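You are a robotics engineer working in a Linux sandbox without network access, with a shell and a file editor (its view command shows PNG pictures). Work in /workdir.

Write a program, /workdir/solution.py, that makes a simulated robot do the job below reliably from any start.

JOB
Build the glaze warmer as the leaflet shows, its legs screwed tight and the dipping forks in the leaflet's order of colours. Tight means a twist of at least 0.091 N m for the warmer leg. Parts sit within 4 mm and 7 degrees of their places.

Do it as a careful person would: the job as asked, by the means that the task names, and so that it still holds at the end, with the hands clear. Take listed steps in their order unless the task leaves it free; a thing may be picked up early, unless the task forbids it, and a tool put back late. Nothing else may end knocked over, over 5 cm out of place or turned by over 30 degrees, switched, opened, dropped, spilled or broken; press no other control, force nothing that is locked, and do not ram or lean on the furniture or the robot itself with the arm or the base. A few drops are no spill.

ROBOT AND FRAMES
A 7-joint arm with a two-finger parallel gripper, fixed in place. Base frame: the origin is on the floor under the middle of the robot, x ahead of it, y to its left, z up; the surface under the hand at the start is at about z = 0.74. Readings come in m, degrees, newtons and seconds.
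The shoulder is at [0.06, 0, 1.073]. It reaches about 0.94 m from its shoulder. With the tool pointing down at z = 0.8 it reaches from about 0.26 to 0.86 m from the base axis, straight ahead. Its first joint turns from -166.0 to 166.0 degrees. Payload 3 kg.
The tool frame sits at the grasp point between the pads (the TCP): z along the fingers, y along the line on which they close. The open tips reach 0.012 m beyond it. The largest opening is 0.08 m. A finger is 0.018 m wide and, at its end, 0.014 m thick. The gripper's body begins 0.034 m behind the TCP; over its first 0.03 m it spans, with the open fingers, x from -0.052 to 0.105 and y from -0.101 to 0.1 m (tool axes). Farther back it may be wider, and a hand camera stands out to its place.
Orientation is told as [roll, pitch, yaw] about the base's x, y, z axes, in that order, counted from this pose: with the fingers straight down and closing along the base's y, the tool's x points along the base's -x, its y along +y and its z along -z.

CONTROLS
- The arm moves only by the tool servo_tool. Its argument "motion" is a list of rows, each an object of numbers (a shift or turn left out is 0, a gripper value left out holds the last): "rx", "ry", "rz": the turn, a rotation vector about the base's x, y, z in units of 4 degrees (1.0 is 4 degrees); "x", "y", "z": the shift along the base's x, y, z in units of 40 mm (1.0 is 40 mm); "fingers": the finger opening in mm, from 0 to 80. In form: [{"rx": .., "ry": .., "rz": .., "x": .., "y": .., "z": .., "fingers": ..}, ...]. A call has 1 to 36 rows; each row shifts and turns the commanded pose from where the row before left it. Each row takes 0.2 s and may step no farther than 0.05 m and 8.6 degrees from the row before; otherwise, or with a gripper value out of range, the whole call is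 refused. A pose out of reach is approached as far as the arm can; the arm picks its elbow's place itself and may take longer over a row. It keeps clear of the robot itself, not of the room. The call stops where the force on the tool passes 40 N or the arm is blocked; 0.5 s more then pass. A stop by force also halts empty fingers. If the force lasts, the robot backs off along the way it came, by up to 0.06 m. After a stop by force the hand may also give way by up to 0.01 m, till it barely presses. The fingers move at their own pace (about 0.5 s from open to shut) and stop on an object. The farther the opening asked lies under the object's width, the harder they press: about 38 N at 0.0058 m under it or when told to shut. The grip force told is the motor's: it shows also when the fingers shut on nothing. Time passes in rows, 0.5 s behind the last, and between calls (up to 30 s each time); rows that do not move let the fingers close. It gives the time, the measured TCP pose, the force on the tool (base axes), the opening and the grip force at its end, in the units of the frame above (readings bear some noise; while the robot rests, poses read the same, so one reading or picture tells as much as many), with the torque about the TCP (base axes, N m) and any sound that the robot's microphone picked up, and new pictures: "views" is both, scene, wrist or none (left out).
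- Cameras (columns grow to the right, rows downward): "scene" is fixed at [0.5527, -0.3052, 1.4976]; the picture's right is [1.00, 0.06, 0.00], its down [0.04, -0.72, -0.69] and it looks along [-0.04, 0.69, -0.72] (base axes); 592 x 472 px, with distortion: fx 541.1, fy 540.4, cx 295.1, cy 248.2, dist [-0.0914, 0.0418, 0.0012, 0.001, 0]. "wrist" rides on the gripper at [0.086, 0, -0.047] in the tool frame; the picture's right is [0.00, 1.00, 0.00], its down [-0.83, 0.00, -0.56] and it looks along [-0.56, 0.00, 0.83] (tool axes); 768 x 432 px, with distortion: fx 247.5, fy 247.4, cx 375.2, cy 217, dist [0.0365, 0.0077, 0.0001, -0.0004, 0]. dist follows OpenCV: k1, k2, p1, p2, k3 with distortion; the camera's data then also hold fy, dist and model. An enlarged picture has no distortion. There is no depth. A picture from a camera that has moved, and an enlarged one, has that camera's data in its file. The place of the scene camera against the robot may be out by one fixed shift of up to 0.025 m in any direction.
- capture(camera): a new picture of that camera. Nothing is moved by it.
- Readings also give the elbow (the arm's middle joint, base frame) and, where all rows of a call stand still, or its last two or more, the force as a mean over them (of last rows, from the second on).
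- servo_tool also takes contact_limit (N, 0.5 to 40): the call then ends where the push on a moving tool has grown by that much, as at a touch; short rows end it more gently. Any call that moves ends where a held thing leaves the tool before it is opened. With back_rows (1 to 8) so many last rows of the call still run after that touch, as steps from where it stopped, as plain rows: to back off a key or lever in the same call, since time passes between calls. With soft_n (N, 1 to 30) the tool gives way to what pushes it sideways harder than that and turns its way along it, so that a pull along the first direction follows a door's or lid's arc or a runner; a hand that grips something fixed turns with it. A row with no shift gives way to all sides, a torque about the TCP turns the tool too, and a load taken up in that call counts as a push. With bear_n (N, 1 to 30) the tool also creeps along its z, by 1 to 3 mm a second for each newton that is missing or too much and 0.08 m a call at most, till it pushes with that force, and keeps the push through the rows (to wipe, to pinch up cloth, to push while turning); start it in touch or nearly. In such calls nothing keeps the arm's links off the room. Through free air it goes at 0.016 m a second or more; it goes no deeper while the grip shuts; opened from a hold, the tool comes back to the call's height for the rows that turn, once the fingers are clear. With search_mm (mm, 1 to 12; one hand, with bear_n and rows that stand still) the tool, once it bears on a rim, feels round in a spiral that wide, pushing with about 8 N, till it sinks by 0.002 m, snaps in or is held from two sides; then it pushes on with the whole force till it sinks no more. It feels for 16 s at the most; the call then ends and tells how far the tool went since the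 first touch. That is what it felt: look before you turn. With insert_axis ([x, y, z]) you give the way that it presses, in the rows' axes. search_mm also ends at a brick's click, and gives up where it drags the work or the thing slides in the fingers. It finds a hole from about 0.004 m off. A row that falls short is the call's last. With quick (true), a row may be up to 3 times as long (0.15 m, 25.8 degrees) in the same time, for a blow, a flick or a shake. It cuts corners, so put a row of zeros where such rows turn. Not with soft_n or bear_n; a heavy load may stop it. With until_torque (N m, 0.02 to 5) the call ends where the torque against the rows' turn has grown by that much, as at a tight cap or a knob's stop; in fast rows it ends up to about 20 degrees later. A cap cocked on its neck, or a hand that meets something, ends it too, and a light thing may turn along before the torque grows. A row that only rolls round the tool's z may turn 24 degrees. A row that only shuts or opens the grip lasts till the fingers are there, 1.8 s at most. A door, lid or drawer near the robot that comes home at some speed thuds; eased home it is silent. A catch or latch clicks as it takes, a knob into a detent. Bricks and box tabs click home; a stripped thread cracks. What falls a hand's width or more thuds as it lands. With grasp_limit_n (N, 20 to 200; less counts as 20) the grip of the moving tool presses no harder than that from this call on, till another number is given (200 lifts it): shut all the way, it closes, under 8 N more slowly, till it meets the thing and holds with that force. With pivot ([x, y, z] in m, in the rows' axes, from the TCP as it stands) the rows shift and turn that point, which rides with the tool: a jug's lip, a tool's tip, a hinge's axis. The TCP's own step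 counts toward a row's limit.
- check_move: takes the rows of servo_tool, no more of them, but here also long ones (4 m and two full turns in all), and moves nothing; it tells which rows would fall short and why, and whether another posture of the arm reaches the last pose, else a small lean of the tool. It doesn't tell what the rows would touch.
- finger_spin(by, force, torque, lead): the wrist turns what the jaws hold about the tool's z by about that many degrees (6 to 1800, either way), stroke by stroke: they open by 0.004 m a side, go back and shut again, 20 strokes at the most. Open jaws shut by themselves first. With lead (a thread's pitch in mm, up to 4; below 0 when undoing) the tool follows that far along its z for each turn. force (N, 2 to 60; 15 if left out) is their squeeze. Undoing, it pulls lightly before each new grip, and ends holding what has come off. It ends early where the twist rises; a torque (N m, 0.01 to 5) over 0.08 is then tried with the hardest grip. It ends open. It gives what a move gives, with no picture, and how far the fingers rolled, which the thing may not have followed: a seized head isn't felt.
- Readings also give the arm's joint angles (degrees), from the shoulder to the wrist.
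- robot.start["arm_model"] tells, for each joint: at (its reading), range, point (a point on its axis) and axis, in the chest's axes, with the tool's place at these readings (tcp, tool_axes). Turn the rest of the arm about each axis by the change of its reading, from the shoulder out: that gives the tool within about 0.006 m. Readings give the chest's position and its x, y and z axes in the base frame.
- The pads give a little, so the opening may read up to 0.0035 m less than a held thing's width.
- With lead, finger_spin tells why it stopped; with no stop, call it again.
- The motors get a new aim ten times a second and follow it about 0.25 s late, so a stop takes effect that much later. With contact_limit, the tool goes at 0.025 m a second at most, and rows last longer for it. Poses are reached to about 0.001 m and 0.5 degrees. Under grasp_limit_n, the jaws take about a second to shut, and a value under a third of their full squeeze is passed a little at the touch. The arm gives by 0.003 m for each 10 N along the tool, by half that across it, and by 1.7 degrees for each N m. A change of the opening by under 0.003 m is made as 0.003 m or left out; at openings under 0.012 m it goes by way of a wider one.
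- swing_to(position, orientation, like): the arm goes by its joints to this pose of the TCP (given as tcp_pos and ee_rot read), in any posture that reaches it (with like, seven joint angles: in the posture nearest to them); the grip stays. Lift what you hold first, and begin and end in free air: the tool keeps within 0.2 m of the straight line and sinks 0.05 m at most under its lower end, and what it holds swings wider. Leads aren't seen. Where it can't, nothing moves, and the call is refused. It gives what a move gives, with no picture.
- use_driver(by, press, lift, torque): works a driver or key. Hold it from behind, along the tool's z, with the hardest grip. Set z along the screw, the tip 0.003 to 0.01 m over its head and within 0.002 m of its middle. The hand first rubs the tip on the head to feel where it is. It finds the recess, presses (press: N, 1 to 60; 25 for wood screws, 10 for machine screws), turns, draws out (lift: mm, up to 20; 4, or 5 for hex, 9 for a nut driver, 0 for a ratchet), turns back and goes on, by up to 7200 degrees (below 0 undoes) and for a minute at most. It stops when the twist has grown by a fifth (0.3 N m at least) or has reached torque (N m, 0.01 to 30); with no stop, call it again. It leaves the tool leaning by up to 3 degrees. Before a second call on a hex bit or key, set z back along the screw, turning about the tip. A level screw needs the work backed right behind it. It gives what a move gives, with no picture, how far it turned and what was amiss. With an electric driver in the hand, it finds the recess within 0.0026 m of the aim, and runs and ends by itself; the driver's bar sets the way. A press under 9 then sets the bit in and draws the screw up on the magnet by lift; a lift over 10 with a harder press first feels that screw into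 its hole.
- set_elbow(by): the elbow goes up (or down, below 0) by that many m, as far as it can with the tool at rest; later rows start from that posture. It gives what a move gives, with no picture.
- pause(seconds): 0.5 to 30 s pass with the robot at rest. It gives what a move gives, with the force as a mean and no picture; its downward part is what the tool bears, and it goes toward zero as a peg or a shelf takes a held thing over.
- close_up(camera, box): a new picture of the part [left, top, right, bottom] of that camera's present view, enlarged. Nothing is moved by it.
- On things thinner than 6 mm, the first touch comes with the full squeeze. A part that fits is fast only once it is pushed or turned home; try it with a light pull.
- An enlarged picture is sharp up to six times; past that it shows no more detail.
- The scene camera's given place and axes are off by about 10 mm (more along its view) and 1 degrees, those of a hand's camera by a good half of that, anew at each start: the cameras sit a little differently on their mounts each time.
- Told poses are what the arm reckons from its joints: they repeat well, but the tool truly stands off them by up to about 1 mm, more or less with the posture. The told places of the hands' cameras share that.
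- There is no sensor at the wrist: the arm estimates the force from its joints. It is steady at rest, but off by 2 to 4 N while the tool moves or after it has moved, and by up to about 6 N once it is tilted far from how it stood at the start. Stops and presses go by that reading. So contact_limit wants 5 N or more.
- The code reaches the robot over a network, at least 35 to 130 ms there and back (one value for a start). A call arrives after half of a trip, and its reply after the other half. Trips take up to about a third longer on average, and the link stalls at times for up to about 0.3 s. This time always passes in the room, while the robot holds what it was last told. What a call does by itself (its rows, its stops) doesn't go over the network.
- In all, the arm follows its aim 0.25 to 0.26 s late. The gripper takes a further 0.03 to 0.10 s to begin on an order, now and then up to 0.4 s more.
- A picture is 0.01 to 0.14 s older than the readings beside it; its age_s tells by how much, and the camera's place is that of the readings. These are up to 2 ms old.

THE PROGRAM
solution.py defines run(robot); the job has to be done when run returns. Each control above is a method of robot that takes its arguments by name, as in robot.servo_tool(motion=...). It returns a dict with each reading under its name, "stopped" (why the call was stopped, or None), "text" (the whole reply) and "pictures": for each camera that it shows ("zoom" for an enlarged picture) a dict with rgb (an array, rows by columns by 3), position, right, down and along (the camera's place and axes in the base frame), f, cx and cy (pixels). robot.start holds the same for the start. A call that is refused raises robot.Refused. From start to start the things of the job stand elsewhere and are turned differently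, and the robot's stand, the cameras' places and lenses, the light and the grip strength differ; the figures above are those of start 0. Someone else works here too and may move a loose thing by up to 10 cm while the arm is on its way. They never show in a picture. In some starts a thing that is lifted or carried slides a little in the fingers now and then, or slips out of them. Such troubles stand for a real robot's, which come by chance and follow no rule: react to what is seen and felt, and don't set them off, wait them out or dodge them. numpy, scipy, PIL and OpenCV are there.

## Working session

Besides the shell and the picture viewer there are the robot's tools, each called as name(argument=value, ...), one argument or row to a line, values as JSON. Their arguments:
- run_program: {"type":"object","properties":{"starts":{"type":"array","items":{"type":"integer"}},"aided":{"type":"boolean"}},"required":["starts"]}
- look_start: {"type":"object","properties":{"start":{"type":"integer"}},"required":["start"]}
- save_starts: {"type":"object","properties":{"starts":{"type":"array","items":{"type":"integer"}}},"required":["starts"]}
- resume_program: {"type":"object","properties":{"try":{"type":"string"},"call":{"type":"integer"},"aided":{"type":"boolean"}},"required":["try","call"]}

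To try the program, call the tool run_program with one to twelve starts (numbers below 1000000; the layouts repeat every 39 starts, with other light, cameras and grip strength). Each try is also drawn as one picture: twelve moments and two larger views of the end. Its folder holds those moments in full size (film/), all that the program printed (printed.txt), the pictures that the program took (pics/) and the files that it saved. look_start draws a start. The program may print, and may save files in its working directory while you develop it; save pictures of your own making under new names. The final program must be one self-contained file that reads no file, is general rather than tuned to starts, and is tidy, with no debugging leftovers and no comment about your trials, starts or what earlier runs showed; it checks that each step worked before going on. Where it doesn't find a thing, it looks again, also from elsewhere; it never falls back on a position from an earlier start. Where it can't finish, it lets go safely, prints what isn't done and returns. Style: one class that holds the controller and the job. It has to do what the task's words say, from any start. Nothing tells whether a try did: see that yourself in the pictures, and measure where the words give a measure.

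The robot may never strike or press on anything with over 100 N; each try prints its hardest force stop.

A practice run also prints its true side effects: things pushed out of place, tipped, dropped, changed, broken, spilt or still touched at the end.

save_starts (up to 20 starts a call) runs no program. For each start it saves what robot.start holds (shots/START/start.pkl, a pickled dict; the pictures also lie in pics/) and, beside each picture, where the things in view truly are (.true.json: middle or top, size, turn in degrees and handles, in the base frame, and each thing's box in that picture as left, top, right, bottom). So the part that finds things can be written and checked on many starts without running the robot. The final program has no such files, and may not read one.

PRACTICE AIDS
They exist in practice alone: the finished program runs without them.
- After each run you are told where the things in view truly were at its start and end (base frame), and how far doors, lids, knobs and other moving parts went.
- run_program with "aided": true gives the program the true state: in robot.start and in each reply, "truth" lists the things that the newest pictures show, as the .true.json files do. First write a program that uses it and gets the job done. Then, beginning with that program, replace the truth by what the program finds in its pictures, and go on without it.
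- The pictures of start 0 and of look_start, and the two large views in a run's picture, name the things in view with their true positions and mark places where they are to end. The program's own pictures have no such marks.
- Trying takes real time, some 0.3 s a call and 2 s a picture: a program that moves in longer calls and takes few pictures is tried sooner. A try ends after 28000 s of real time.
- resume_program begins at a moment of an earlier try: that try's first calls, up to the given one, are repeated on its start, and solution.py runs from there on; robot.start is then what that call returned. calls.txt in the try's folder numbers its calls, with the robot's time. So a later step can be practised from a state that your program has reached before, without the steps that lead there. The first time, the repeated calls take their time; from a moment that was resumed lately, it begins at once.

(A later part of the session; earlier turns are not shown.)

```bash
cd /workdir; ls; ls dev; wc -l dev/p*.py; cat dev/p1_head.py
```

```text
dev
pics
runs
shots
solution.py
start0
corr0.npy
ed.py
final.py
lg.sh
lib0.py
m1.py
m2.py
m3.py
m4.py
m5.py
m6.py
m7.py
m_scene_0.png
m_scene_12.png
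m_scene_24.png
m_scene_36.png
m_wrist_0.png
m_wrist_15.png
m_wrist_30.png
mk.sh
mont.py
off1.py
p1_head.py
p2_see.py
p3_move.py
p4_dev.py
sheet.py
snap.py
t.png
t2.png
truth.py
vis0.py
x1.py
  417 dev/p1_head.py
  307 dev/p2_see.py
  416 dev/p3_move.py
   73 dev/p4_dev.py
 1213 total
"""Builds the glaze warmer as its leaflet shows, guided by the hand camera."""
from itertools import product
from types import SimpleNamespace

import cv2
import numpy as np
from scipy.optimize import least_squares
from scipy.spatial.transform import Rotation

MM = 0.001
UP = np.array([0.0, 0.0, 1.0])
FINGERS_DOWN = np.diag([-1.0, 1.0, -1.0])
SHOULDER = np.array([0.06, 0.0, 1.073])
WRIST_BACK, WRIST_ASIDE, ARM_LENGTH = 0.207, 0.088, 0.714
WRIST_MIDDLE, WRIST_SPAN = 45, 142
CAMERA_PLACE = np.array([0.086, 0.0, -0.047])
CAMERA_VIEW = np.array([-0.56, 0.0, 0.8285])
PAD_MIDDLE, PAD_HALF = 0.003, 0.009
WORKTOP = 0.74
BOARD, SLAB = 0.010, 0.016

# The hand without its fingers, as boxes in the tool frame (x0, x1, y0, y1, z0, z1 in mm).
HAND = MM * np.array([(-25, 25, -103, 103, -52, -34), (-31, 31, -103, 103, -110, -52),
                      (-54, -28, -25, 25, -90, -44), (66, 108, -17, 17, -88, -46),
                      (28, 80, -8, 8, -106, -72), (-55, 55, -55, 55, -300, -110)])

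# Colours as ranges of log(red / green) and log(blue / green), the base's slate being neutral.
COLOURS = {"grey": (-0.08, 0.16, -0.22, 0.06), "brass": (0.03, 0.80, -4.0, -0.70),
           "copper": (0.46, 1.6, -2.0, -0.42), "red": (0.50, 3.0, -0.45, 0.06),
           "pink": (0.25, 0.95, 0.08, 0.45), "blue": (-3.0, -0.22, 0.25, 3.0),
           "green": (-3.0, -0.30, -2.0, -0.10), "yellow": (0.0, 0.34, -4.0, -0.85)}
FORK_COLOURS = ("blue", "green", "yellow", "pink")
PARTS = {**{colour + " fork": 1 for colour in FORK_COLOURS},
         "leg": 4, "pot": 1, "cup": 2, "screen": 1, "lid": 1, "holder": 1, "tealight": 1, "plate": 1}

LEG_HOLES = [(x, y) for x in (-43, 43) for y in (-43, 43)]
CUP_HOLES = [(145, -34), (145, 34)]
FORK_HOLES = [(78, y) for y in (-42, -14, 14, 42)]
RECESS, HOLDER_FLOOR, PLATE_TOP = 7, 10, 65
THREAD_PITCH, TIGHT = 1.0, 0.091
ALL_ROUND = range(0, 360, 10)

# The leaflet's sheet, and where the pot stands in its plan (mm from the foot edge's middle).
SHEET_WIDTH, SHEET_HEIGHT, SHEET_LEAN = 430, 315, np.radians(32)
PLAN_POT = (80, 44)


def shape(tubes=(), boxes=(), bores=(), rings=(), lines=(), rods=(), **traits):
    """A kind of thing, from measures in mm.

    Its body is tubes (r0, r1, z0, z1) and boxes less bores (x, y, r). Its visible edges are
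    rings (x, y, z, r), lines (start, end) and the flanks of rods (start, end, r, core), whose
    section is a core box of those half sizes, rounded by r.
    """
    traits = {"holds": [(0, yaw) for yaw in ALL_ROUND], "walls": (), "drop": 0, **traits}
    kind = SimpleNamespace(tubes=MM * np.reshape(tubes, (-1, 4)), boxes=MM * np.reshape(boxes, (-1, 6)),
                           bores=MM * np.reshape(bores, (-1, 3)), **traits)
    points, tangents, radii, cores, cloud = ([np.zeros((0, 3))] for _ in range(5))
    for x, y, z, r in rings:
        spokes = circle(int(np.clip(2.5 * r, 16, 64)))
        points.append([x, y, z] + r * spokes)
        tangents.append(np.cross(UP, spokes))
        radii.append(0 * spokes)
        cores.append(0 * spokes)
    flanks = [(a, b, side * r, core) for a, b, r, core in rods for side in (-1, 1)]
    for a, b, r, core in [(a, b, 0, 0) for a, b in lines] + flanks:
        along = np.subtract(b, a, dtype=float)
        count = int(np.clip(np.linalg.norm(along) / 3, 4, 30))
        points.append(a + np.outer((np.arange(count) + 0.5) / count, along))
        tangents.append(np.tile(unit(along), (count, 1)))
        radii.append(np.full((count, 3), r))
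        cores.append(np.full((count, 3), core))
    for r0, r1, z0, z1 in tubes:
        for r, z in [(r1, z) for z in steps(z0, z1, 8)] + [(r, z1) for r in steps(r0, r1, 8)]:
            cloud.append(r * circle(max(6, int(1.3 * r))) + z * UP)
    for x0, x1, y0, y1, _, z1 in boxes:
        cloud.append(np.array(list(product(steps(x0, x1, 7), steps(y0, y1, 7), [z1]))))
    kind.points, kind.radii, kind.cores, kind.cloud = (MM * np.vstack(a) for a in (points, radii, cores, cloud))
    kind.tangents = np.vstack(tangents)
    for x, y, r in kind.bores:
        kind.cloud = kind.cloud[np.hypot(*(kind.cloud[:, :2] - [x, y]).T) > r]
    kind.bounds = np.vstack([kind.boxes] + [(-r, r, -r, r, z0, z1) for _, r, z0, z1 in kind.tubes])
    kind.top = kind.bounds[:, 5].max()
    return kind


def unit(v):
    return v / (np.linalg.norm(v, axis=-1, keepdims=True) + 1e-12)


def steps(a, b, most):
    return np.linspace(a, b, int(np.ceil(abs(b - a) / most)) + 1)


def circle(count):
    angle = np.arange(count) * 2 * np.pi / count
    return np.column_stack([np.cos(angle), np.sin(angle), 0 * angle])


def border(x0, x1, y0, y1):
    corners = [(x0, y0, 0), (x1, y0, 0), (x1, y1, 0), (x0, y1, 0)]
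    return [(corners[i - 1], corners[i]) for i in range(4)]


def upright(z0, z1, r):
    return (0, 0, z0), (0, 0, z1), r, 0


def fork(colour):
    return shape(tubes=[(0, 7, 54, 108), (0, 4.5, 44, 54), (0, 2, 0, 44)],
                 rings=[(0, 0, 108, 5.1), (0, 0, 54, 7)], rods=[upright(56, 103, 7)],
                 patches=[(colour, z, 0, 4) for z in (68, 86, 104)], rims=[(105, 7)], stands=7,
                 width=14, tips=87, entry=55, round=True)


# For the parts: patches (colour, z, r0, r1) and rims (z, r) show them from afar, and they stand
# that high over the board; width lies between the pads, whose tips reach down to tips; entry is
# how far over its seat a part first meets what takes it.
KINDS = {
    "base": shape(boxes=[(-75, 185, -70, 70, -16, 0)], lines=border(-75, 185, -70, 70),
                  rings=[(0, 0, 0, 22.9)] + [(x, y, 0, 3.3) for x, y in LEG_HOLES]
                  + [(x, y, 0, 24.2) for x, y in CUP_HOLES], round=False),
    "leg": shape(tubes=[(0, 8, 6, 66), (0, 3, 0, 77)], rings=[(0, 0, 66, 8), (0, 0, 6, 8)],
                 rods=[upright(8, 27, 8), upright(46, 65, 8), upright(68, 74, 3)],
                 patches=[("brass", z, 0, 6) for z in (22, 44, 66)], rims=[(66, 8)], stands=10,
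                 width=16, tips=50, entry=6, round=True),
    "holder": shape(tubes=[(19.7, 22.5, 0, 18), (0, 22.5, 0, HOLDER_FLOOR)],
                    rings=[(0, 0, 18, 22.5), (0, 0, 18, 19.7), (0, 0, 1, 22.5)], rods=[upright(2, 17, 22.5)],
                    patches=[("brass", 18, 0, 21)], rims=[(18, 22.5)], stands=0,
                    width=45, tips=RECESS + 1.5, entry=RECESS, round=True),
    "tealight": shape(tubes=[(0, 18.9, 0, 16)], rings=[(0, 0, 16, 18.9), (0, 0, 0.5, 18.9)],
                      rods=[upright(1, 15, 18.9)], patches=[("white", 16, 0, 16)], rims=[(16, 18.9)],
                      stands=0, width=38, tips=7, entry=16 - HOLDER_FLOOR, drop=2, round=True),
    "screen": shape(tubes=[(24.1, 27, 0, 32)], rings=[(0, 0, 32, 27), (0, 0, 32, 24.1), (0, 0, 0, 27)],
                    rods=[upright(1, 31, 27)], patches=[("copper", 32, 24.3, 26.7)],
                    rims=[(32, 27), (32, 24.1)], stands=0, width=54, tips=15,
                    entry=16 + HOLDER_FLOOR - RECESS, round=True, walls=ALL_ROUND),
    "plate": shape(boxes=[(-56, 94, -56, 56, -5, 0)], bores=[(0, 0, 30.9)], lines=border(-56, 94, -56, 56),
                   rings=[(0, 0, 0, 30.9)] + [(x, y, 0, 3.85) for x, y in LEG_HOLES]
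                   + [(x, y, 0, 5.2) for x, y in FORK_HOLES],
                   patches=[("grey", 0, 34, 50), ("warm", 0, 0, 24)], rims=[(0, 30.9)], stands=19,
                   width=26, tips=-11.5, entry=11, round=False,
                   holds=[(y, yaw) for y in (-42.8, 42.8) for yaw in (0, 180)]),
    "cup": shape(tubes=[(24, 27, 10, 34), (0, 23.5, 0, 10)], rings=[(0, 0, 34, 27), (0, 0, 34, 24)],
                 rods=[upright(16, 33, 27)], patches=[("white", 34, 24.3, 26.7), ("grey", 34, 0, 21)],
                 rims=[(34, 27), (34, 24)], stands=0, width=54, tips=21, entry=RECESS, round=True,
                 walls=ALL_ROUND),
    "pot": shape(tubes=[(34, 36.9, 14, 50), (0, 36.9, 14, 17), (0, 30, 0, 14)], boxes=[(-88, -38, -5, 5, 33, 43)],
                 rings=[(0, 0, 49.7, 36.9), (0, 0, 50, 34), (0, 0, 14, 36.9)],
                 rods=[upright(16, 48, 36.9), ((-83, 0, 38), (-43, 0, 38), 2.5, (0, 3.9, 3.4))],
                 patches=[("red", 50, 34.3, 36.7), ("grey", 50, 0, 31)], rims=[(50, 36.9), (50, 34)],
                 stands=0, width=75, tips=28, entry=14, round=False, walls=range(-135, 136, 15),
                 holds=[(0, side + yaw) for side in (0, 180) for yaw in range(-56, 57, 8)]),
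    "lid": shape(tubes=[(0, 37, 6, 9), (0, 20, 9, 12), (0, 7.5, 9, 31), (0, 33, 0, 6)],
                 rings=[(0, 0, 8.7, 37.1), (0, 0, 31, 6)], rods=[upright(15, 29, 7.5)],
                 patches=[("red", 9, 0, 34)], rims=[(9, 37)], stands=0,
                 width=15, tips=15, entry=6, round=True),
    **{colour + " fork": fork(colour) for colour in FORK_COLOURS},
    "leg rack": shape(boxes=[(-92, 92, -20, 20, 0, 16)]),
    "fork rack": shape(boxes=[(-92, 92, -21, 21, 0, 61)]),
    "plate rest": shape(boxes=[(-45, 80, -5, 5, 0, 14), (-45, -33, -45, 45, 0, 14), (58, 80, -45, 45, 0, 14)]),
    "leaflet": shape(boxes=[(-SHEET_WIDTH / 2, SHEET_WIDTH / 2, 0, SHEET_HEIGHT, -3, 0)]),
}


def wrap(degrees):
    return (degrees + 180) % 360 - 180


def frame(position, axes=np.eye(3)):
    pose = np.eye(4)
    pose[:3, :3], pose[:3, 3] = axes, position
    return pose


def turn(yaw, pitch=0.0, roll=0.0):
    return Rotation.from_euler("xyz", [roll, pitch, yaw], degrees=True).as_matrix()


def tool_axes(yaw, pitch=0.0, roll=0.0):
    return turn(yaw, pitch, roll) @ FINGERS_DOWN


def twist(values):
    return frame(values[:3], Rotation.from_rotvec(values[3:]).as_matrix())


def carry(pose, points):
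    return points @ pose[:3, :3].T + pose[:3, 3]


def local(pose, points):
    return (points - pose[:3, 3]) @ pose[:3, :3]


def shifted(pose, offset):
    return frame(pose[:3, 3] + offset, pose[:3, :3])


def yaw_of(pose):
    return np.degrees(np.arctan2(pose[1, 0], pose[0, 0]))


def lean_of(pose):
    return np.degrees(np.arccos(np.clip(pose[2, 2], -1, 1)))


def heading(degrees):
    return turn(degrees)[:, 0]


def bearing(position):
    return np.degrees(np.arctan2(position[1] - SHOULDER[1], position[0] - SHOULDER[0]))


def apart(a, b):
    return np.linalg.norm((a - b)[..., :2], axis=-1)


def at_level(pose, level):
    return shifted(pose, (level - pose[2, 3]) * UP)


def angles_of(tool):
    """The tool's yaw, pitch and roll, the yaw counted the way that the wrist can turn."""
    roll, pitch, yaw = Rotation.from_matrix(tool[:3, :3] @ FINGERS_DOWN).as_euler("xyz", degrees=True)
    middle = bearing(tool[:3, 3]) + WRIST_MIDDLE
    return np.array([middle + wrap(yaw - middle), pitch, roll])


def stretch(tool):
    """How far the arm has to stretch from its shoulder for this pose."""
    arm = tool[:3, 3] - WRIST_BACK * tool[:3, 2] - SHOULDER
    along = arm @ tool[:3, 2]
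    return np.hypot(along, np.sqrt(arm @ arm - along ** 2) - WRIST_ASIDE)


def reachable(tool):
    return stretch(tool) < ARM_LENGTH and abs(angles_of(tool)[0] - bearing(tool[:3, 3]) - WRIST_MIDDLE) < WRIST_SPAN


def drawn_in(tool):
    """The pose, brought so near that the tool can turn there at will."""
    return shifted(tool, -max(0.0, apart(tool[:3, 3], SHOULDER) - 0.68) * heading(bearing(tool[:3, 3])))


def path(start, end, stride=0.03, eased=True):
    """The poses after start on the straight way to end."""
    a, b, way = angles_of(start), angles_of(end), end[:3, 3] - start[:3, 3]
    count = int(np.ceil(max(1.0, np.linalg.norm(way) / stride, np.linalg.norm(b - a) / 5)))
    shares = np.arange(1, count + 1) / count
    return [frame(start[:3, 3] + share * way, tool_axes(*(a + share * (b - a))))
            for share in (shares ** 2 * (3 - 2 * shares) if eased else shares)]


def row_between(a, b):
    spin = Rotation.from_matrix(b[:3, :3] @ a[:3, :3].T).as_rotvec(degrees=True)
    return dict(zip(("x", "y", "z", "rx", "ry", "rz"), np.r_[(b[:3, 3] - a[:3, 3]) / 0.04, spin / 4].tolist()))


def hold(reach, width, shut=None):
    """A way to hold a thing: the tool's pose in its frame before and after the fingers shut."""
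    return SimpleNamespace(reach=reach, shut=reach if shut is None else shut, width=width)


def pads_at(point, axes):
    return frame(point, axes) @ frame(-PAD_MIDDLE * UP)


def grasps(kind, pitch):
    """The holds across the thing with this lean of the tool."""
    lean = np.radians(abs(pitch))
    height = kind.tips * MM + PAD_HALF * (np.cos(lean) + np.sin(lean))
    return [hold(pads_at([0, y * MM, height], tool_axes(yaw, pitch)), kind.width * MM) for y, yaw in kind.holds]


def pinches(kind, roll):
    """The holds on a vessel's wall with this lean of the tool; the vessel tips to meet the pads."""
    found = []
    for angle, side in product(kind.walls if roll >= 0 else (), (-1, 1)):
        inner, outer, _, top = kind.tubes[0]
        point, yaw = (inner + outer) / 2 * heading(angle) + (top - PAD_HALF) * UP, angle + 90 * side
        found.append(hold(pads_at(point, tool_axes(yaw, 0, side * roll)), outer - inner, pads_at(point, tool_axes(yaw))))
    return found


def jaws(held, spare):
    """The opening that leaves spare (mm) on each side of the hold."""
    skew = np.linalg.norm(held.reach[:3, 2] - held.shut[:3, 2])
    return min(0.08, max(0.014, held.width + 2 * spare * MM + 2 * PAD_HALF * skew))


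def box_distance(boxes, points):
    """Each point's distance from the nearest of the boxes; below 0 inside."""
    gap = np.maximum(boxes[:, 0::2] - points[..., None, :], points[..., None, :] - boxes[:, 1::2])
    return (np.linalg.norm(np.maximum(gap, 0), axis=-1) + np.minimum(gap.max(-1), 0)).min(-1)


def corners(boxes):
    return np.array([c for box in boxes for c in product(box[0:2], box[2:4], box[4:6])])


def finger_boxes(opening):
    gap = opening / 2 / MM
    one = [(-10, 10, gap, gap + 14.5, -6, 12), (-11, 11, gap + 9, gap + 21, -16, -6),
           (-12, 12, gap + 14, gap + 27, -34, -16)]
    return MM * np.array(one + [(x0, x1, -y1, -y0, z0, z1) for x0, x1, y0, y1, z0, z1 in one])


def inside(kind, points, skin):
    """Which points, in the thing's frame, lie deeper in its body than skin."""
    radius, height = np.hypot(points[..., 0], points[..., 1]), points[..., 2]
    hit = np.zeros(height.shape, bool)
    for r0, r1, z0, z1 in kind.tubes:
        hit |= (radius > r0 + skin * (r0 > 0)) & (radius < r1 - skin) & (height > z0 + skin) & (height < z1 - skin)
    for box in kind.boxes:
        hit |= np.all((points > box[0::2] + skin) & (points < box[1::2] - skin), axis=-1)
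    for x, y, r in kind.bores:
        hit &= np.hypot(points[..., 0] - x, points[..., 1] - y) > r + skin
    return hit


def outline(kind, pose, eye):
    """Points and tangents of the thing's edges as seen from eye, in the base frame."""
    sight = local(pose, eye) - kind.points
    sight -= kind.tangents * np.sum(sight * kind.tangents, axis=1, keepdims=True)
    sine = np.minimum(np.abs(kind.radii) / (np.linalg.norm(sight, axis=1, keepdims=True) + 1e-9), 1)
    flank = kind.radii * np.sqrt(1 - sine ** 2) * np.cross(kind.tangents, unit(sight))
    points = kind.points + flank + np.abs(kind.radii) * sine * unit(sight) + kind.cores * np.sign(flank)
    return carry(pose, points), kind.tangents @ pose[:3, :3].T


def project(view, points):
    q = local(view.pose, points)
    depth = np.maximum(q[..., 2], 1e-3)
    x, y = np.clip(q[..., 0] / depth, -3, 3), np.clip(q[..., 1] / depth, -3, 3)
    k1, k2, p1, p2, _ = view.dist
    r = x * x + y * y
    gain = 1 + k1 * r + k2 * r * r
    bent = [x * gain + 2 * p1 * x * y + p2 * (r + 2 * x * x), y * gain + p1 * (r + 2 * y * y) + 2 * p2 * x * y]
    return np.stack(bent, -1) * view.focal + view.centre


def on_level(view, pixels, level):
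    """Where the sight lines through these pixels meet the height level."""
    lens = np.array([[view.focal[0], 0, view.centre[0]], [0, view.focal[1], view.centre[1]], [0, 0, 1]])
    flat = cv2.undistortPoints(np.array(pixels, float).reshape(-1, 1, 2), lens, view.dist).reshape(-1, 2)
    rays = np.column_stack([flat, np.ones(len(flat))]) @ view.pose[:3, :3].T
    return view.pose[:3, 3] + rays * ((level - view.pose[2, 3]) / np.minimum(rays[:, 2], -1e-3))[:, None]


def in_picture(view, pixels, margin=2):
    return np.all((pixels > margin) & (pixels < np.array(view.rgb.shape[1::-1]) - 1 - margin), axis=-1)


def sample(image, pixels, method=cv2.INTER_LINEAR):
    pixels = np.clip(pixels, -9, 9999).astype(np.float32)
    return cv2.remap(image, pixels[..., 0], pixels[..., 1], method, borderMode=cv2.BORDER_REPLICATE)


def edge_field(image, floor):
    """Each pixel's edge direction as a doubled angle, of length 1 for an edge well over floor."""
    gx, gy = (cv2.Sobel(image, cv2.CV_32F, *order, scale=1 / 8) for order in ((1, 0), (0, 1)))
    xx, yy, xy = (gx * gx).sum(-1), (gy * gy).sum(-1), (gx * gy).sum(-1)
    return np.dstack([xx - yy, 2 * xy]) / (xx + yy + floor ** 2)[..., None]


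def normals(view, points, tangents):
    pixels = project(view, points)
    along = unit(project(view, points + 1e-4 * tangents) - pixels)
    return pixels, np.stack([along[..., 1], -along[..., 0]], -1)


def nearest_edges(view, points, tangents, window):
    """For each model point: the edge pixel within window (m) across it, its normal, and if there is one."""
    pixels, across = normals(view, points, tangents)
    span = max(2.0, window * view.focal[0] / np.median(local(view.pose, points)[:, 2]))
    offsets = np.arange(-np.ceil(span) - 1.5, np.ceil(span) + 1.6, 0.5)
    profile = sample(view.tone, pixels[:, None] + across[:, None] * offsets[:, None], cv2.INTER_CUBIC)
    slope = np.linalg.norm(profile[:, 2:] - profile[:, :-2], axis=2)
    before, at, after, offsets = slope[:, :-2], slope[:, 1:-1], slope[:, 2:], offsets[2:-2]
    merit = np.where((at >= before) & (at >= after), at * np.exp(-(offsets / span) ** 2), 0)
    best = np.arange(len(points)), merit.argmax(1)
    bend = np.minimum(before[best] - 2 * at[best] + after[best], -1e-6)
    offset = offsets[best[1]] + 0.25 * np.clip((before[best] - after[best]) / bend, -1, 1)
    found = (merit[best] > 0) & (at[best] > view.faint) & in_picture(view, pixels, span)
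    return pixels + across * offset[:, None], across, found


def disc_kernel(r0, r1, cell):
    size = int(r1 / cell) + 2
    radius = cell * np.hypot(*np.mgrid[-size:size + 1, -size:size + 1])
    kernel = np.clip((r1 - radius) / cell + 0.5, 0, 1) * np.clip((radius - r0) / cell + 0.5 + (r0 == 0), 0, 1)
    return (kernel / kernel.sum()).astype(np.float32)


def peaks(score, count, spacing):
    """The (row, column) of the highest separate peaks."""
    score, found = score.copy(), []
    for _ in range(count):
        row, column = np.unravel_index(score.argmax(), score.shape)
        found.append((row, column))
        cv2.circle(score, (int(column), int(row)), int(spacing), -1e3, -1)
    return found


def floor_grid(low, high, cell):
    x, y = np.meshgrid(np.arange(low[0], high[0], cell), np.arange(low[1], high[1], cell))
    return np.dstack([x, y, 0 * x])


def blobs(mask, least):
    """Centre and area of each patch of the mask, the largest first."""
    _, _, stats, centres = cv2.connectedComponentsWithStats(mask.astype(np.uint8))
    found = [(centre, area) for centre, area in zip(centres[1:], stats[1:, cv2.CC_STAT_AREA]) if area >= least]
    return sorted(found, key=lambda blob: -blob[1])
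```

```bash
cd /workdir; cat dev/p2_see.py
```

```text
class GlazeWarmer:
    """The robot's controller and the job."""

    def __init__(self, robot):
        self.robot = robot
        self.mount = np.eye(4)
        self.slate = np.full(3, 110.0)
        self.things = []
        self.held, self.hold, self.grip = None, None, None
        self.base = self.thing("base", frame([0, 0, WORKTOP + BOARD + SLAB]))
        self.fork_order = None
        self.note(robot.start)
        self.wide = self.view(robot.start["pictures"]["wrist"])

    @staticmethod
    def thing(name, pose):
        return SimpleNamespace(name=name, kind=KINDS[name], pose=pose, seat=None)

    @property
    def board(self):
        return self.base.pose[2, 3] - SLAB

    def named(self, name):
        return [thing for thing in self.things if thing.name == name]

    # ---- Pictures ----

    def view(self, picture, on_hand=True):
        left, _, right = np.linalg.svd(np.column_stack([picture[axis] for axis in ("right", "down", "along")]))
        told = frame(picture["position"], left @ right)
        rough = 16 * np.sqrt(picture["rgb"].astype(np.float32))
        tone = cv2.GaussianBlur(rough, (0, 0), 1.0)
        grain = np.median(np.linalg.norm(tone[:, 1:] - tone[:, :-1], axis=2))
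        return SimpleNamespace(rgb=picture["rgb"], tone=tone, faint=max(2.5, 3 * grain), told=told,
                               pose=told @ self.mount if on_hand else told, field=None,
                               focal=np.array([picture["f"], picture.get("fy", picture["f"])]),
                               centre=np.array([picture["cx"], picture["cy"]]),
                               dist=np.array(picture.get("dist", np.zeros(5)), float),
                               tool=self.tool, opening=self.opening)

    def capture(self):
        return self.view(self.robot.capture(camera="wrist")["pictures"]["wrist"])

    def enlarge(self, low, high):
        """A close-up of the hand camera that holds the pixels from low to high."""
        size = np.array(self.wide.rgb.shape[1::-1], float)
        low, high = np.clip(low, 0, size), np.clip(high, 0, size)
        half = size / 2 * np.clip(np.max((high - low) / size), 1 / 5.5, 0.9)
        middle = np.clip((low + high) / 2, half, size - half)
        box = [int(round(v)) for v in (*(middle - half), *(middle + half))]
        return self.view(self.robot.close_up(camera="wrist", box=box)["pictures"]["zoom"])

    def close_up(self, points, margin=0.012):
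        """A close-up of these points and of the margin round them."""
        self.wide.pose = self.tool @ np.linalg.inv(self.wide.tool) @ self.wide.told @ self.mount
        pixels = project(self.wide, points)
        pad = margin * self.wide.focal[0] / np.median(local(self.wide.pose, points)[:, 2])
        return self.enlarge(pixels.min(0) - pad, pixels.max(0) + pad)

    def coloured(self, rgb, colour):
        """Which pixels have this colour."""
        balanced = rgb * (self.slate[1] / self.slate) + 8
        red, blue = np.log(balanced[..., 0] / balanced[..., 1]), np.log(balanced[..., 2] / balanced[..., 1])
        if colour == "warm":
            return red - blue > 0.25
        r0, r1, b0, b1 = COLOURS["grey" if colour == "white" else colour]
        lit = balanced.max(-1) > (1.35 if colour == "white" else 0.3) * self.slate[1]
        return lit & (red > r0) & (red < r1) & (blue > b0) & (blue < b1)

    # ---- Fitting a thing's edges to pictures ----

    def visible(self, view, thing, pose):
        """Which of the thing's edge points the view shows, the fingers and other things considered."""
        def in_the_way(other):
            ends = local(other.pose, corners(np.column_stack([rays.min((0, 1)), rays.max((0, 1))]).reshape(1, 6)))
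            return np.any(np.all((other.kind.bounds[:, 0::2] < ends.max(0)) & (other.kind.bounds[:, 1::2] > ends.min(0)), 1))

        eye = view.pose[:3, 3]
        points, _ = outline(thing.kind, pose, eye)
        seen = in_picture(view, project(view, points), 4) & (local(view.pose, points)[:, 2] > 0.02)
        if not seen.any():
            return seen
        sight, length = unit(eye - points[seen])[:, None], np.linalg.norm(eye - points[seen], axis=1)[:, None]
        rays = points[seen, None] + sight * np.minimum(length, np.arange(MM, 0.22, 1.5 * MM))[..., None]
        hidden = inside(thing.kind, local(pose, rays), 0.4 * MM).any(1)
        for other in self.things:
            if other is not thing and other.name != "plate rest" and in_the_way(other):
                skin = -1.0 * MM if len(other.kind.tubes) else 1.5 * MM
                hidden |= inside(other.kind, local(other.pose, rays), skin).any(1)
        near_hand = points[seen, None] + sight * (length - np.arange(0.06, 0.125, 2 * MM)).clip(0)[..., None]
        hidden |= box_distance(finger_boxes(view.opening), local(view.tool, near_hand)).min(1) < 0.7 * MM
        seen[seen] = ~hidden
        return seen

    def best_of(self, views, thing, poses, blur):
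        """Of the poses, the one whose outline lies best on the views' edges, blurred by blur (m)."""
        poses, middle = np.array(poses), poses[len(poses) // 2]
        total = np.zeros(len(poses))
        for view in views:
            seen = self.visible(view, thing, middle) | (not thing.kind.round and thing is not self.held)
            if seen.sum() < 8:
                continue
            if view.field is None:
                view.field = edge_field(view.tone, 1.5 * view.faint)
            field = cv2.GaussianBlur(view.field, (0, 0), max(
                0.5, blur * view.focal[0] / max(0.05, local(view.pose, middle[:3, 3])[2])))
            points, tangents = outline(thing.kind, middle, view.pose[:3, 3])
            points, tangents = local(middle, points[seen][::2]), tangents[seen][::2] @ middle[:3, :3]
            axes = poses[:, :3, :3].transpose(0, 2, 1)
            pixels, across = normals(view, points @ axes + poses[:, None, :3, 3], tangents @ axes)
            edge = sample(field, pixels) * in_picture(view, pixels)[..., None]
            x, y = across[..., 0], across[..., 1]
            total += np.sum(edge[..., 0] * (x * x - y * y) + edge[..., 1] * 2 * x * y, axis=1)
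        return poses[total.argmax()]

    def refine(self, views, thing, pose, spread, pivot=None, windows=(1.5, 1.0, 0.7, 0.5)):
        """Draws the pose onto the views' edges, and tells which share of its outline lies on one.

        spread gives the likely shifts (mm) and turns (degrees) in the frame pivot.
        """
        pivot = frame(pose[:3, 3]) if pivot is None else pivot
        spread = np.r_[MM * np.array(spread[:3]), np.radians(spread[3:])]
        sights = [(view, self.visible(view, thing, pose)) for view in views]
        sights = [(view, seen) for view, seen in sights if seen.sum() >= 8]
        if not sights:
            return pose, 0.0
        start, change = np.linalg.inv(pivot) @ pose, np.zeros(6)
        for window in (*windows, windows[-1]):
            pose = pivot @ twist(change) @ start
            slopes, misses, hits = [], [], []
            for view, seen in sights:
                points, tangents = (a[seen] for a in outline(thing.kind, pose, view.pose[:3, 3]))
                edges, across, found = nearest_edges(view, points, tangents, window * MM)
                pixels, arm = project(view, points), points - pivot[:3, 3]
                blur = np.maximum(0.6, 0.2 * MM * view.focal[0] / local(view.pose, points)[:, 2])
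                motions = [*pivot[:3, :3].T, *(np.cross(axis, arm) for axis in pivot[:3, :3].T)]
                slope = np.column_stack([np.sum((project(view, points + 1e-5 * motion) - pixels) * across, 1)
                                         for motion in motions]) / 1e-5
                miss = np.sum((edges - pixels) * across, 1) / blur
                slopes.append((slope / blur[:, None] * spread)[found])
                misses.append(miss[found])
                hits.append(found & (np.abs(miss) < 2))
            slope, miss, step = np.vstack(slopes), np.concatenate(misses), np.zeros(6)
            for _ in range(5):
                weight = min(1.0, 40 / max(len(miss), 1)) / (1 + ((miss - slope @ step) / (2 * window)) ** 2)
                step = np.linalg.solve(slope.T @ (weight[:, None] * slope) + np.eye(6),
                                       slope.T @ (weight * miss) - change / np.maximum(spread, 1e-12))
            change = change + step * spread
        return pivot @ twist(change) @ start, np.concatenate(hits).mean()

    def settle(self, views, thing, pose, within, depths=(0,)):
        """Fits a standing thing within that distance (m) of the pose, nearer or farther by depths (mm)."""
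        sight = pose[:3, 3] - views[0].pose[:3, 3]
        cell = max(within / 7, 0.6 * MM)
        span = steps(-within, within, cell)
        pose = self.best_of(views, thing, [shifted(pose, [x, y, 0] + sight / sight[2] * z * MM)
                                           for z in depths for x in span for y in span], 0.6 * cell)
        if not thing.kind.round:
            pose = self.best_of(views, thing, [pose @ frame([0, 0, 0], turn(a)) for a in steps(-6, 6, 0.5)], cell)
        return self.refine(views, thing, pose, (3, 3, 1.5, 0, 0, 0 if thing.kind.round else 3))

    # ---- Finding things ----

    def spot_base(self, view, low, high, cell):
        """The base's pose from the pattern of its three dark recesses, or None."""
        grid = floor_grid(low, high, cell) + self.base.pose[2, 3] * UP
        pixels = project(view, grid)
        flat = np.log(sample(view.rgb, pixels).astype(np.float32) + 10)
        light, tint = flat.mean(-1), np.abs(flat[..., 0] - flat[..., 2])
        pit, rim = disc_kernel(0, 0.019, cell), disc_kernel(0.027, 0.034, cell)
        around = cv2.filter2D(light, -1, rim)
        uneven = np.sqrt(np.maximum(cv2.filter2D(light ** 2, -1, rim) - around ** 2, 0))
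        dark = around - cv2.filter2D(light, -1, pit) - uneven - cv2.filter2D(tint, -1, rim)
        dark *= in_picture(view, pixels)
        spots = [(grid[at], dark[at]) for at in peaks(dark, 12, 0.03 / cell) if dark[at] > 0.05]
        best, most = None, 0.0
        for (a, dark_a), (b, dark_b), (c, dark_c) in product(spots, repeat=3):
            towards = (b + c) / 2 - a
            pose = frame(a, turn(np.degrees(np.arctan2(towards[1], towards[0]))))
            miss = np.abs(local(pose, np.array([b, c]))[:, :2] - MM * np.array(CUP_HOLES)).max()
            if miss < 0.014 and min(dark_a, dark_b, dark_c) > most:
                best, most = shifted(pose, (towards - 0.145 * unit(towards)) * 2 / 3), min(dark_a, dark_b, dark_c)
        return best

    def calibrate(self, views):
        """Fits the camera's true place on its mount and the base's pose to views from several sides."""
        def arrange(values):
            self.mount = twist(values[:6])
            self.base.pose = shifted(start, values[6:9]) @ frame([0, 0, 0], turn(np.degrees(values[9])))
            for view in views:
                view.pose = view.told @ self.mount

        def misses(values):
            arrange(values)
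            points = carry(self.base.pose, self.base.kind.points)
            return np.concatenate([np.sum((project(view, points[index]) - edges) * across, 1)
                                   for view, index, edges, across in marks] + [30 * values[:6]])

        start, values = self.base.pose, np.zeros(10)
        fitted = [self.settle([view], self.base, self.settle([view], self.base, start, 0.025)[0], 0.004,
                              steps(-18, 18, 3))[0] for view in views]
        marks = []
        for view, pose in zip(views, fitted):
            pose, share = self.refine([view], self.base, pose, (5, 5, 8, 1.5, 1.5, 2), windows=(3, 2, 1.2, 0.7))
            if share > 0.6:
                index = np.flatnonzero(self.visible(view, self.base, pose))
                points, tangents = (a[index] for a in outline(self.base.kind, pose, view.pose[:3, 3]))
                edges, across, found = nearest_edges(view, points, tangents, 0.7 * MM)
                marks.append((view, index[found], edges[found], across[found]))
        if len(marks) < max(4, len(views) - 1):
            return False
        for scale in (10.0, 0.7):
            fit = least_squares(misses, values, loss="soft_l1", f_scale=scale, x_scale=MM)
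            values = fit.x
        arrange(values)
        slate = carry(self.base.pose, MM * ([80, 0, 0] + 22 * circle(40)))
        self.slate = np.mean([np.median(sample(view.rgb, project(view, slate)[None])[0], 0)
                              for view, *_ in marks], axis=0)
        return np.median(np.abs(fit.fun)) < 1.0

    def unclaimed(self, view, kind):
        """The pixels that no known thing covers that is at least as tall as this kind."""
        free = np.ones(view.rgb.shape[:2], np.float32)
        for thing in self.things:
            if len(thing.kind.tubes) and thing.kind.top >= kind.top:
                pixels = project(view, carry(thing.pose, thing.kind.cloud))
                if in_picture(view, pixels).any():
                    cv2.fillConvexPoly(free, cv2.convexHull(pixels.astype(np.int32)), 0)
        return free

    def likelihood(self, views, kind, grid, cell):
        """For each place on the grid, how well the views show this kind standing there."""
        total, weights = np.zeros(grid.shape[:2], np.float32), 1e-3
        for view in views:
            ground, colour, edge = grid + (self.board + kind.stands * MM) * UP, 1.0, 0.0
            for name, z, r0, r1 in kind.patches:
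                mask = self.coloured(view.rgb, name) * self.unclaimed(view, kind)
                flat = sample(mask, project(view, ground + z * MM * UP))
                colour = colour * cv2.filter2D(flat, -1, disc_kernel(r0 * MM, r1 * MM, cell)).clip(0)
            for z, r in kind.rims:
                pixels = project(view, ground + z * MM * UP)
                field = edge_field(sample(view.tone, pixels), 3 * view.faint)
                ring = disc_kernel(r * MM - cell / 2, r * MM + cell / 2, cell)
                y, x = np.mgrid[:len(ring), :len(ring)] - len(ring) // 2
                for channel, wave in enumerate((np.cos, np.sin)):
                    kernel = (ring * wave(2 * np.arctan2(y, x))).astype(np.float32)
                    edge = edge + cv2.filter2D(field[..., channel], -1, kernel) / len(kind.rims)
            whole = cv2.filter2D(in_picture(view, pixels).astype(np.float32), -1, ring) > 0.9
            weight = whole * (0.3 / np.linalg.norm(ground - view.pose[:3, 3], axis=-1)) ** 4
            total += weight * colour ** (1 / len(kind.patches)) * edge.clip(0)
            weights = weights + weight
        return (total / weights).astype(np.float32)

    def detect(self, views, name, count):
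        """Up to count poses at which the views show such a thing standing, known things apart."""
        probe, cell = self.thing(name, np.eye(4)), 1.5 * MM
        others = [thing.pose[:3, 3] for thing in self.things if len(thing.kind.tubes)]
        eyes = np.array([view.pose[:3, 3] for view in views])
        middles = np.vstack([on_level(view, [np.array(view.rgb.shape[1::-1]) / 2], self.board) for view in views])
        area = np.vstack([eyes, middles])
        grid = floor_grid(area.min(0) - 0.27, area.max(0) + 0.27, cell)
        score, found = self.likelihood(views, probe.kind, grid, cell), []
        for at in peaks(score, count + 4, 0.02 / cell):
            if score[at] < max(0.12, 0.3 * score.max()) or any(apart(grid[at], o) < 0.015 for o in others):
                continue
            pose = frame(grid[at] + (self.board + probe.kind.stands * MM) * UP)
            near = sorted((view for view in views if in_picture(view, project(view, pose[:3, 3]), 15)),
                          key=lambda view: apart(view.pose[:3, 3], pose[:3, 3]))[:2]
            if not near:
                continue
            if not probe.kind.round:
                pose = self.best_of(near, probe, [pose @ frame([0, 0, 0], turn(a)) for a in range(0, 360, 2)], MM)
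            fits = [self.settle([view], probe, pose, 0.003) for view in near]
            share = np.mean([share for _, share in fits])
            if share > 0.4:
                found.append((score[at] * share, fits[0][0]))
        return [pose for _, pose in sorted(found, key=lambda entry: -entry[0])[:count]]

    def read_plan(self, view):
        """Reads the forks' order and the leaflet's pose from a close-up of the plan from above."""
        red = cv2.morphologyEx(self.coloured(view.rgb, "red").astype(np.uint8), cv2.MORPH_CLOSE, np.ones((7, 7)))
        depth = cv2.distanceTransform(red, cv2.DIST_L2, 5)
        depth[~in_picture(view, np.dstack(np.indices(depth.shape)[::-1]), min(depth.shape) / 4)] = 0
        radius = depth.max()
        if radius < 10:
            return None
        core = cv2.morphologyEx(red, cv2.MORPH_OPEN, (disc_kernel(0, 0.5 * radius, 1) > 0).astype(np.uint8))
        deepest = np.array(np.unravel_index(depth.argmax(), depth.shape)[::-1])
        pot = min(blobs(core, 1), key=lambda blob: np.linalg.norm(blob[0] - deepest))[0]
        dots = [[centre for centre, area in blobs(self.coloured(view.rgb, colour), 0.02 * radius ** 2)
                 if area < 0.4 * radius ** 2 and 1.5 < np.linalg.norm(centre - pot) / radius < 4][:6]
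                for colour in FORK_COLOURS]
        plan = np.array([(0, 0, 1)] + [(x, y, 1) for x, y in FORK_HOLES], float)
        for chosen in product(*dots):
            middle = np.mean(chosen, axis=0)
            leftward = np.array([middle[1] - pot[1], pot[0] - middle[0]])
            order = np.argsort(np.array(chosen) @ leftward)
            marks = np.vstack([pot, np.array(chosen)[order]])
            mapping = np.linalg.lstsq(plan, marks, rcond=None)[0]
            scales = np.linalg.svd(mapping[:2], compute_uv=False) * 37.5 / radius
            if np.abs(plan @ mapping - marks).max() < 0.08 * radius and 0.7 < scales[1] <= scales[0] < 1.8:
                level = self.board - BOARD + PLAN_POT[1] * MM * np.cos(SHEET_LEAN)
                a, b = on_level(view, [pot, middle], level)
                axes = turn(np.degrees(np.arctan2(b[1] - a[1], b[0] - a[0])), 0, 90 - np.degrees(SHEET_LEAN))
                return [FORK_COLOURS[i] for i in order], frame(a - axes[:, :2] @ PLAN_POT * MM, axes)
        return None
```

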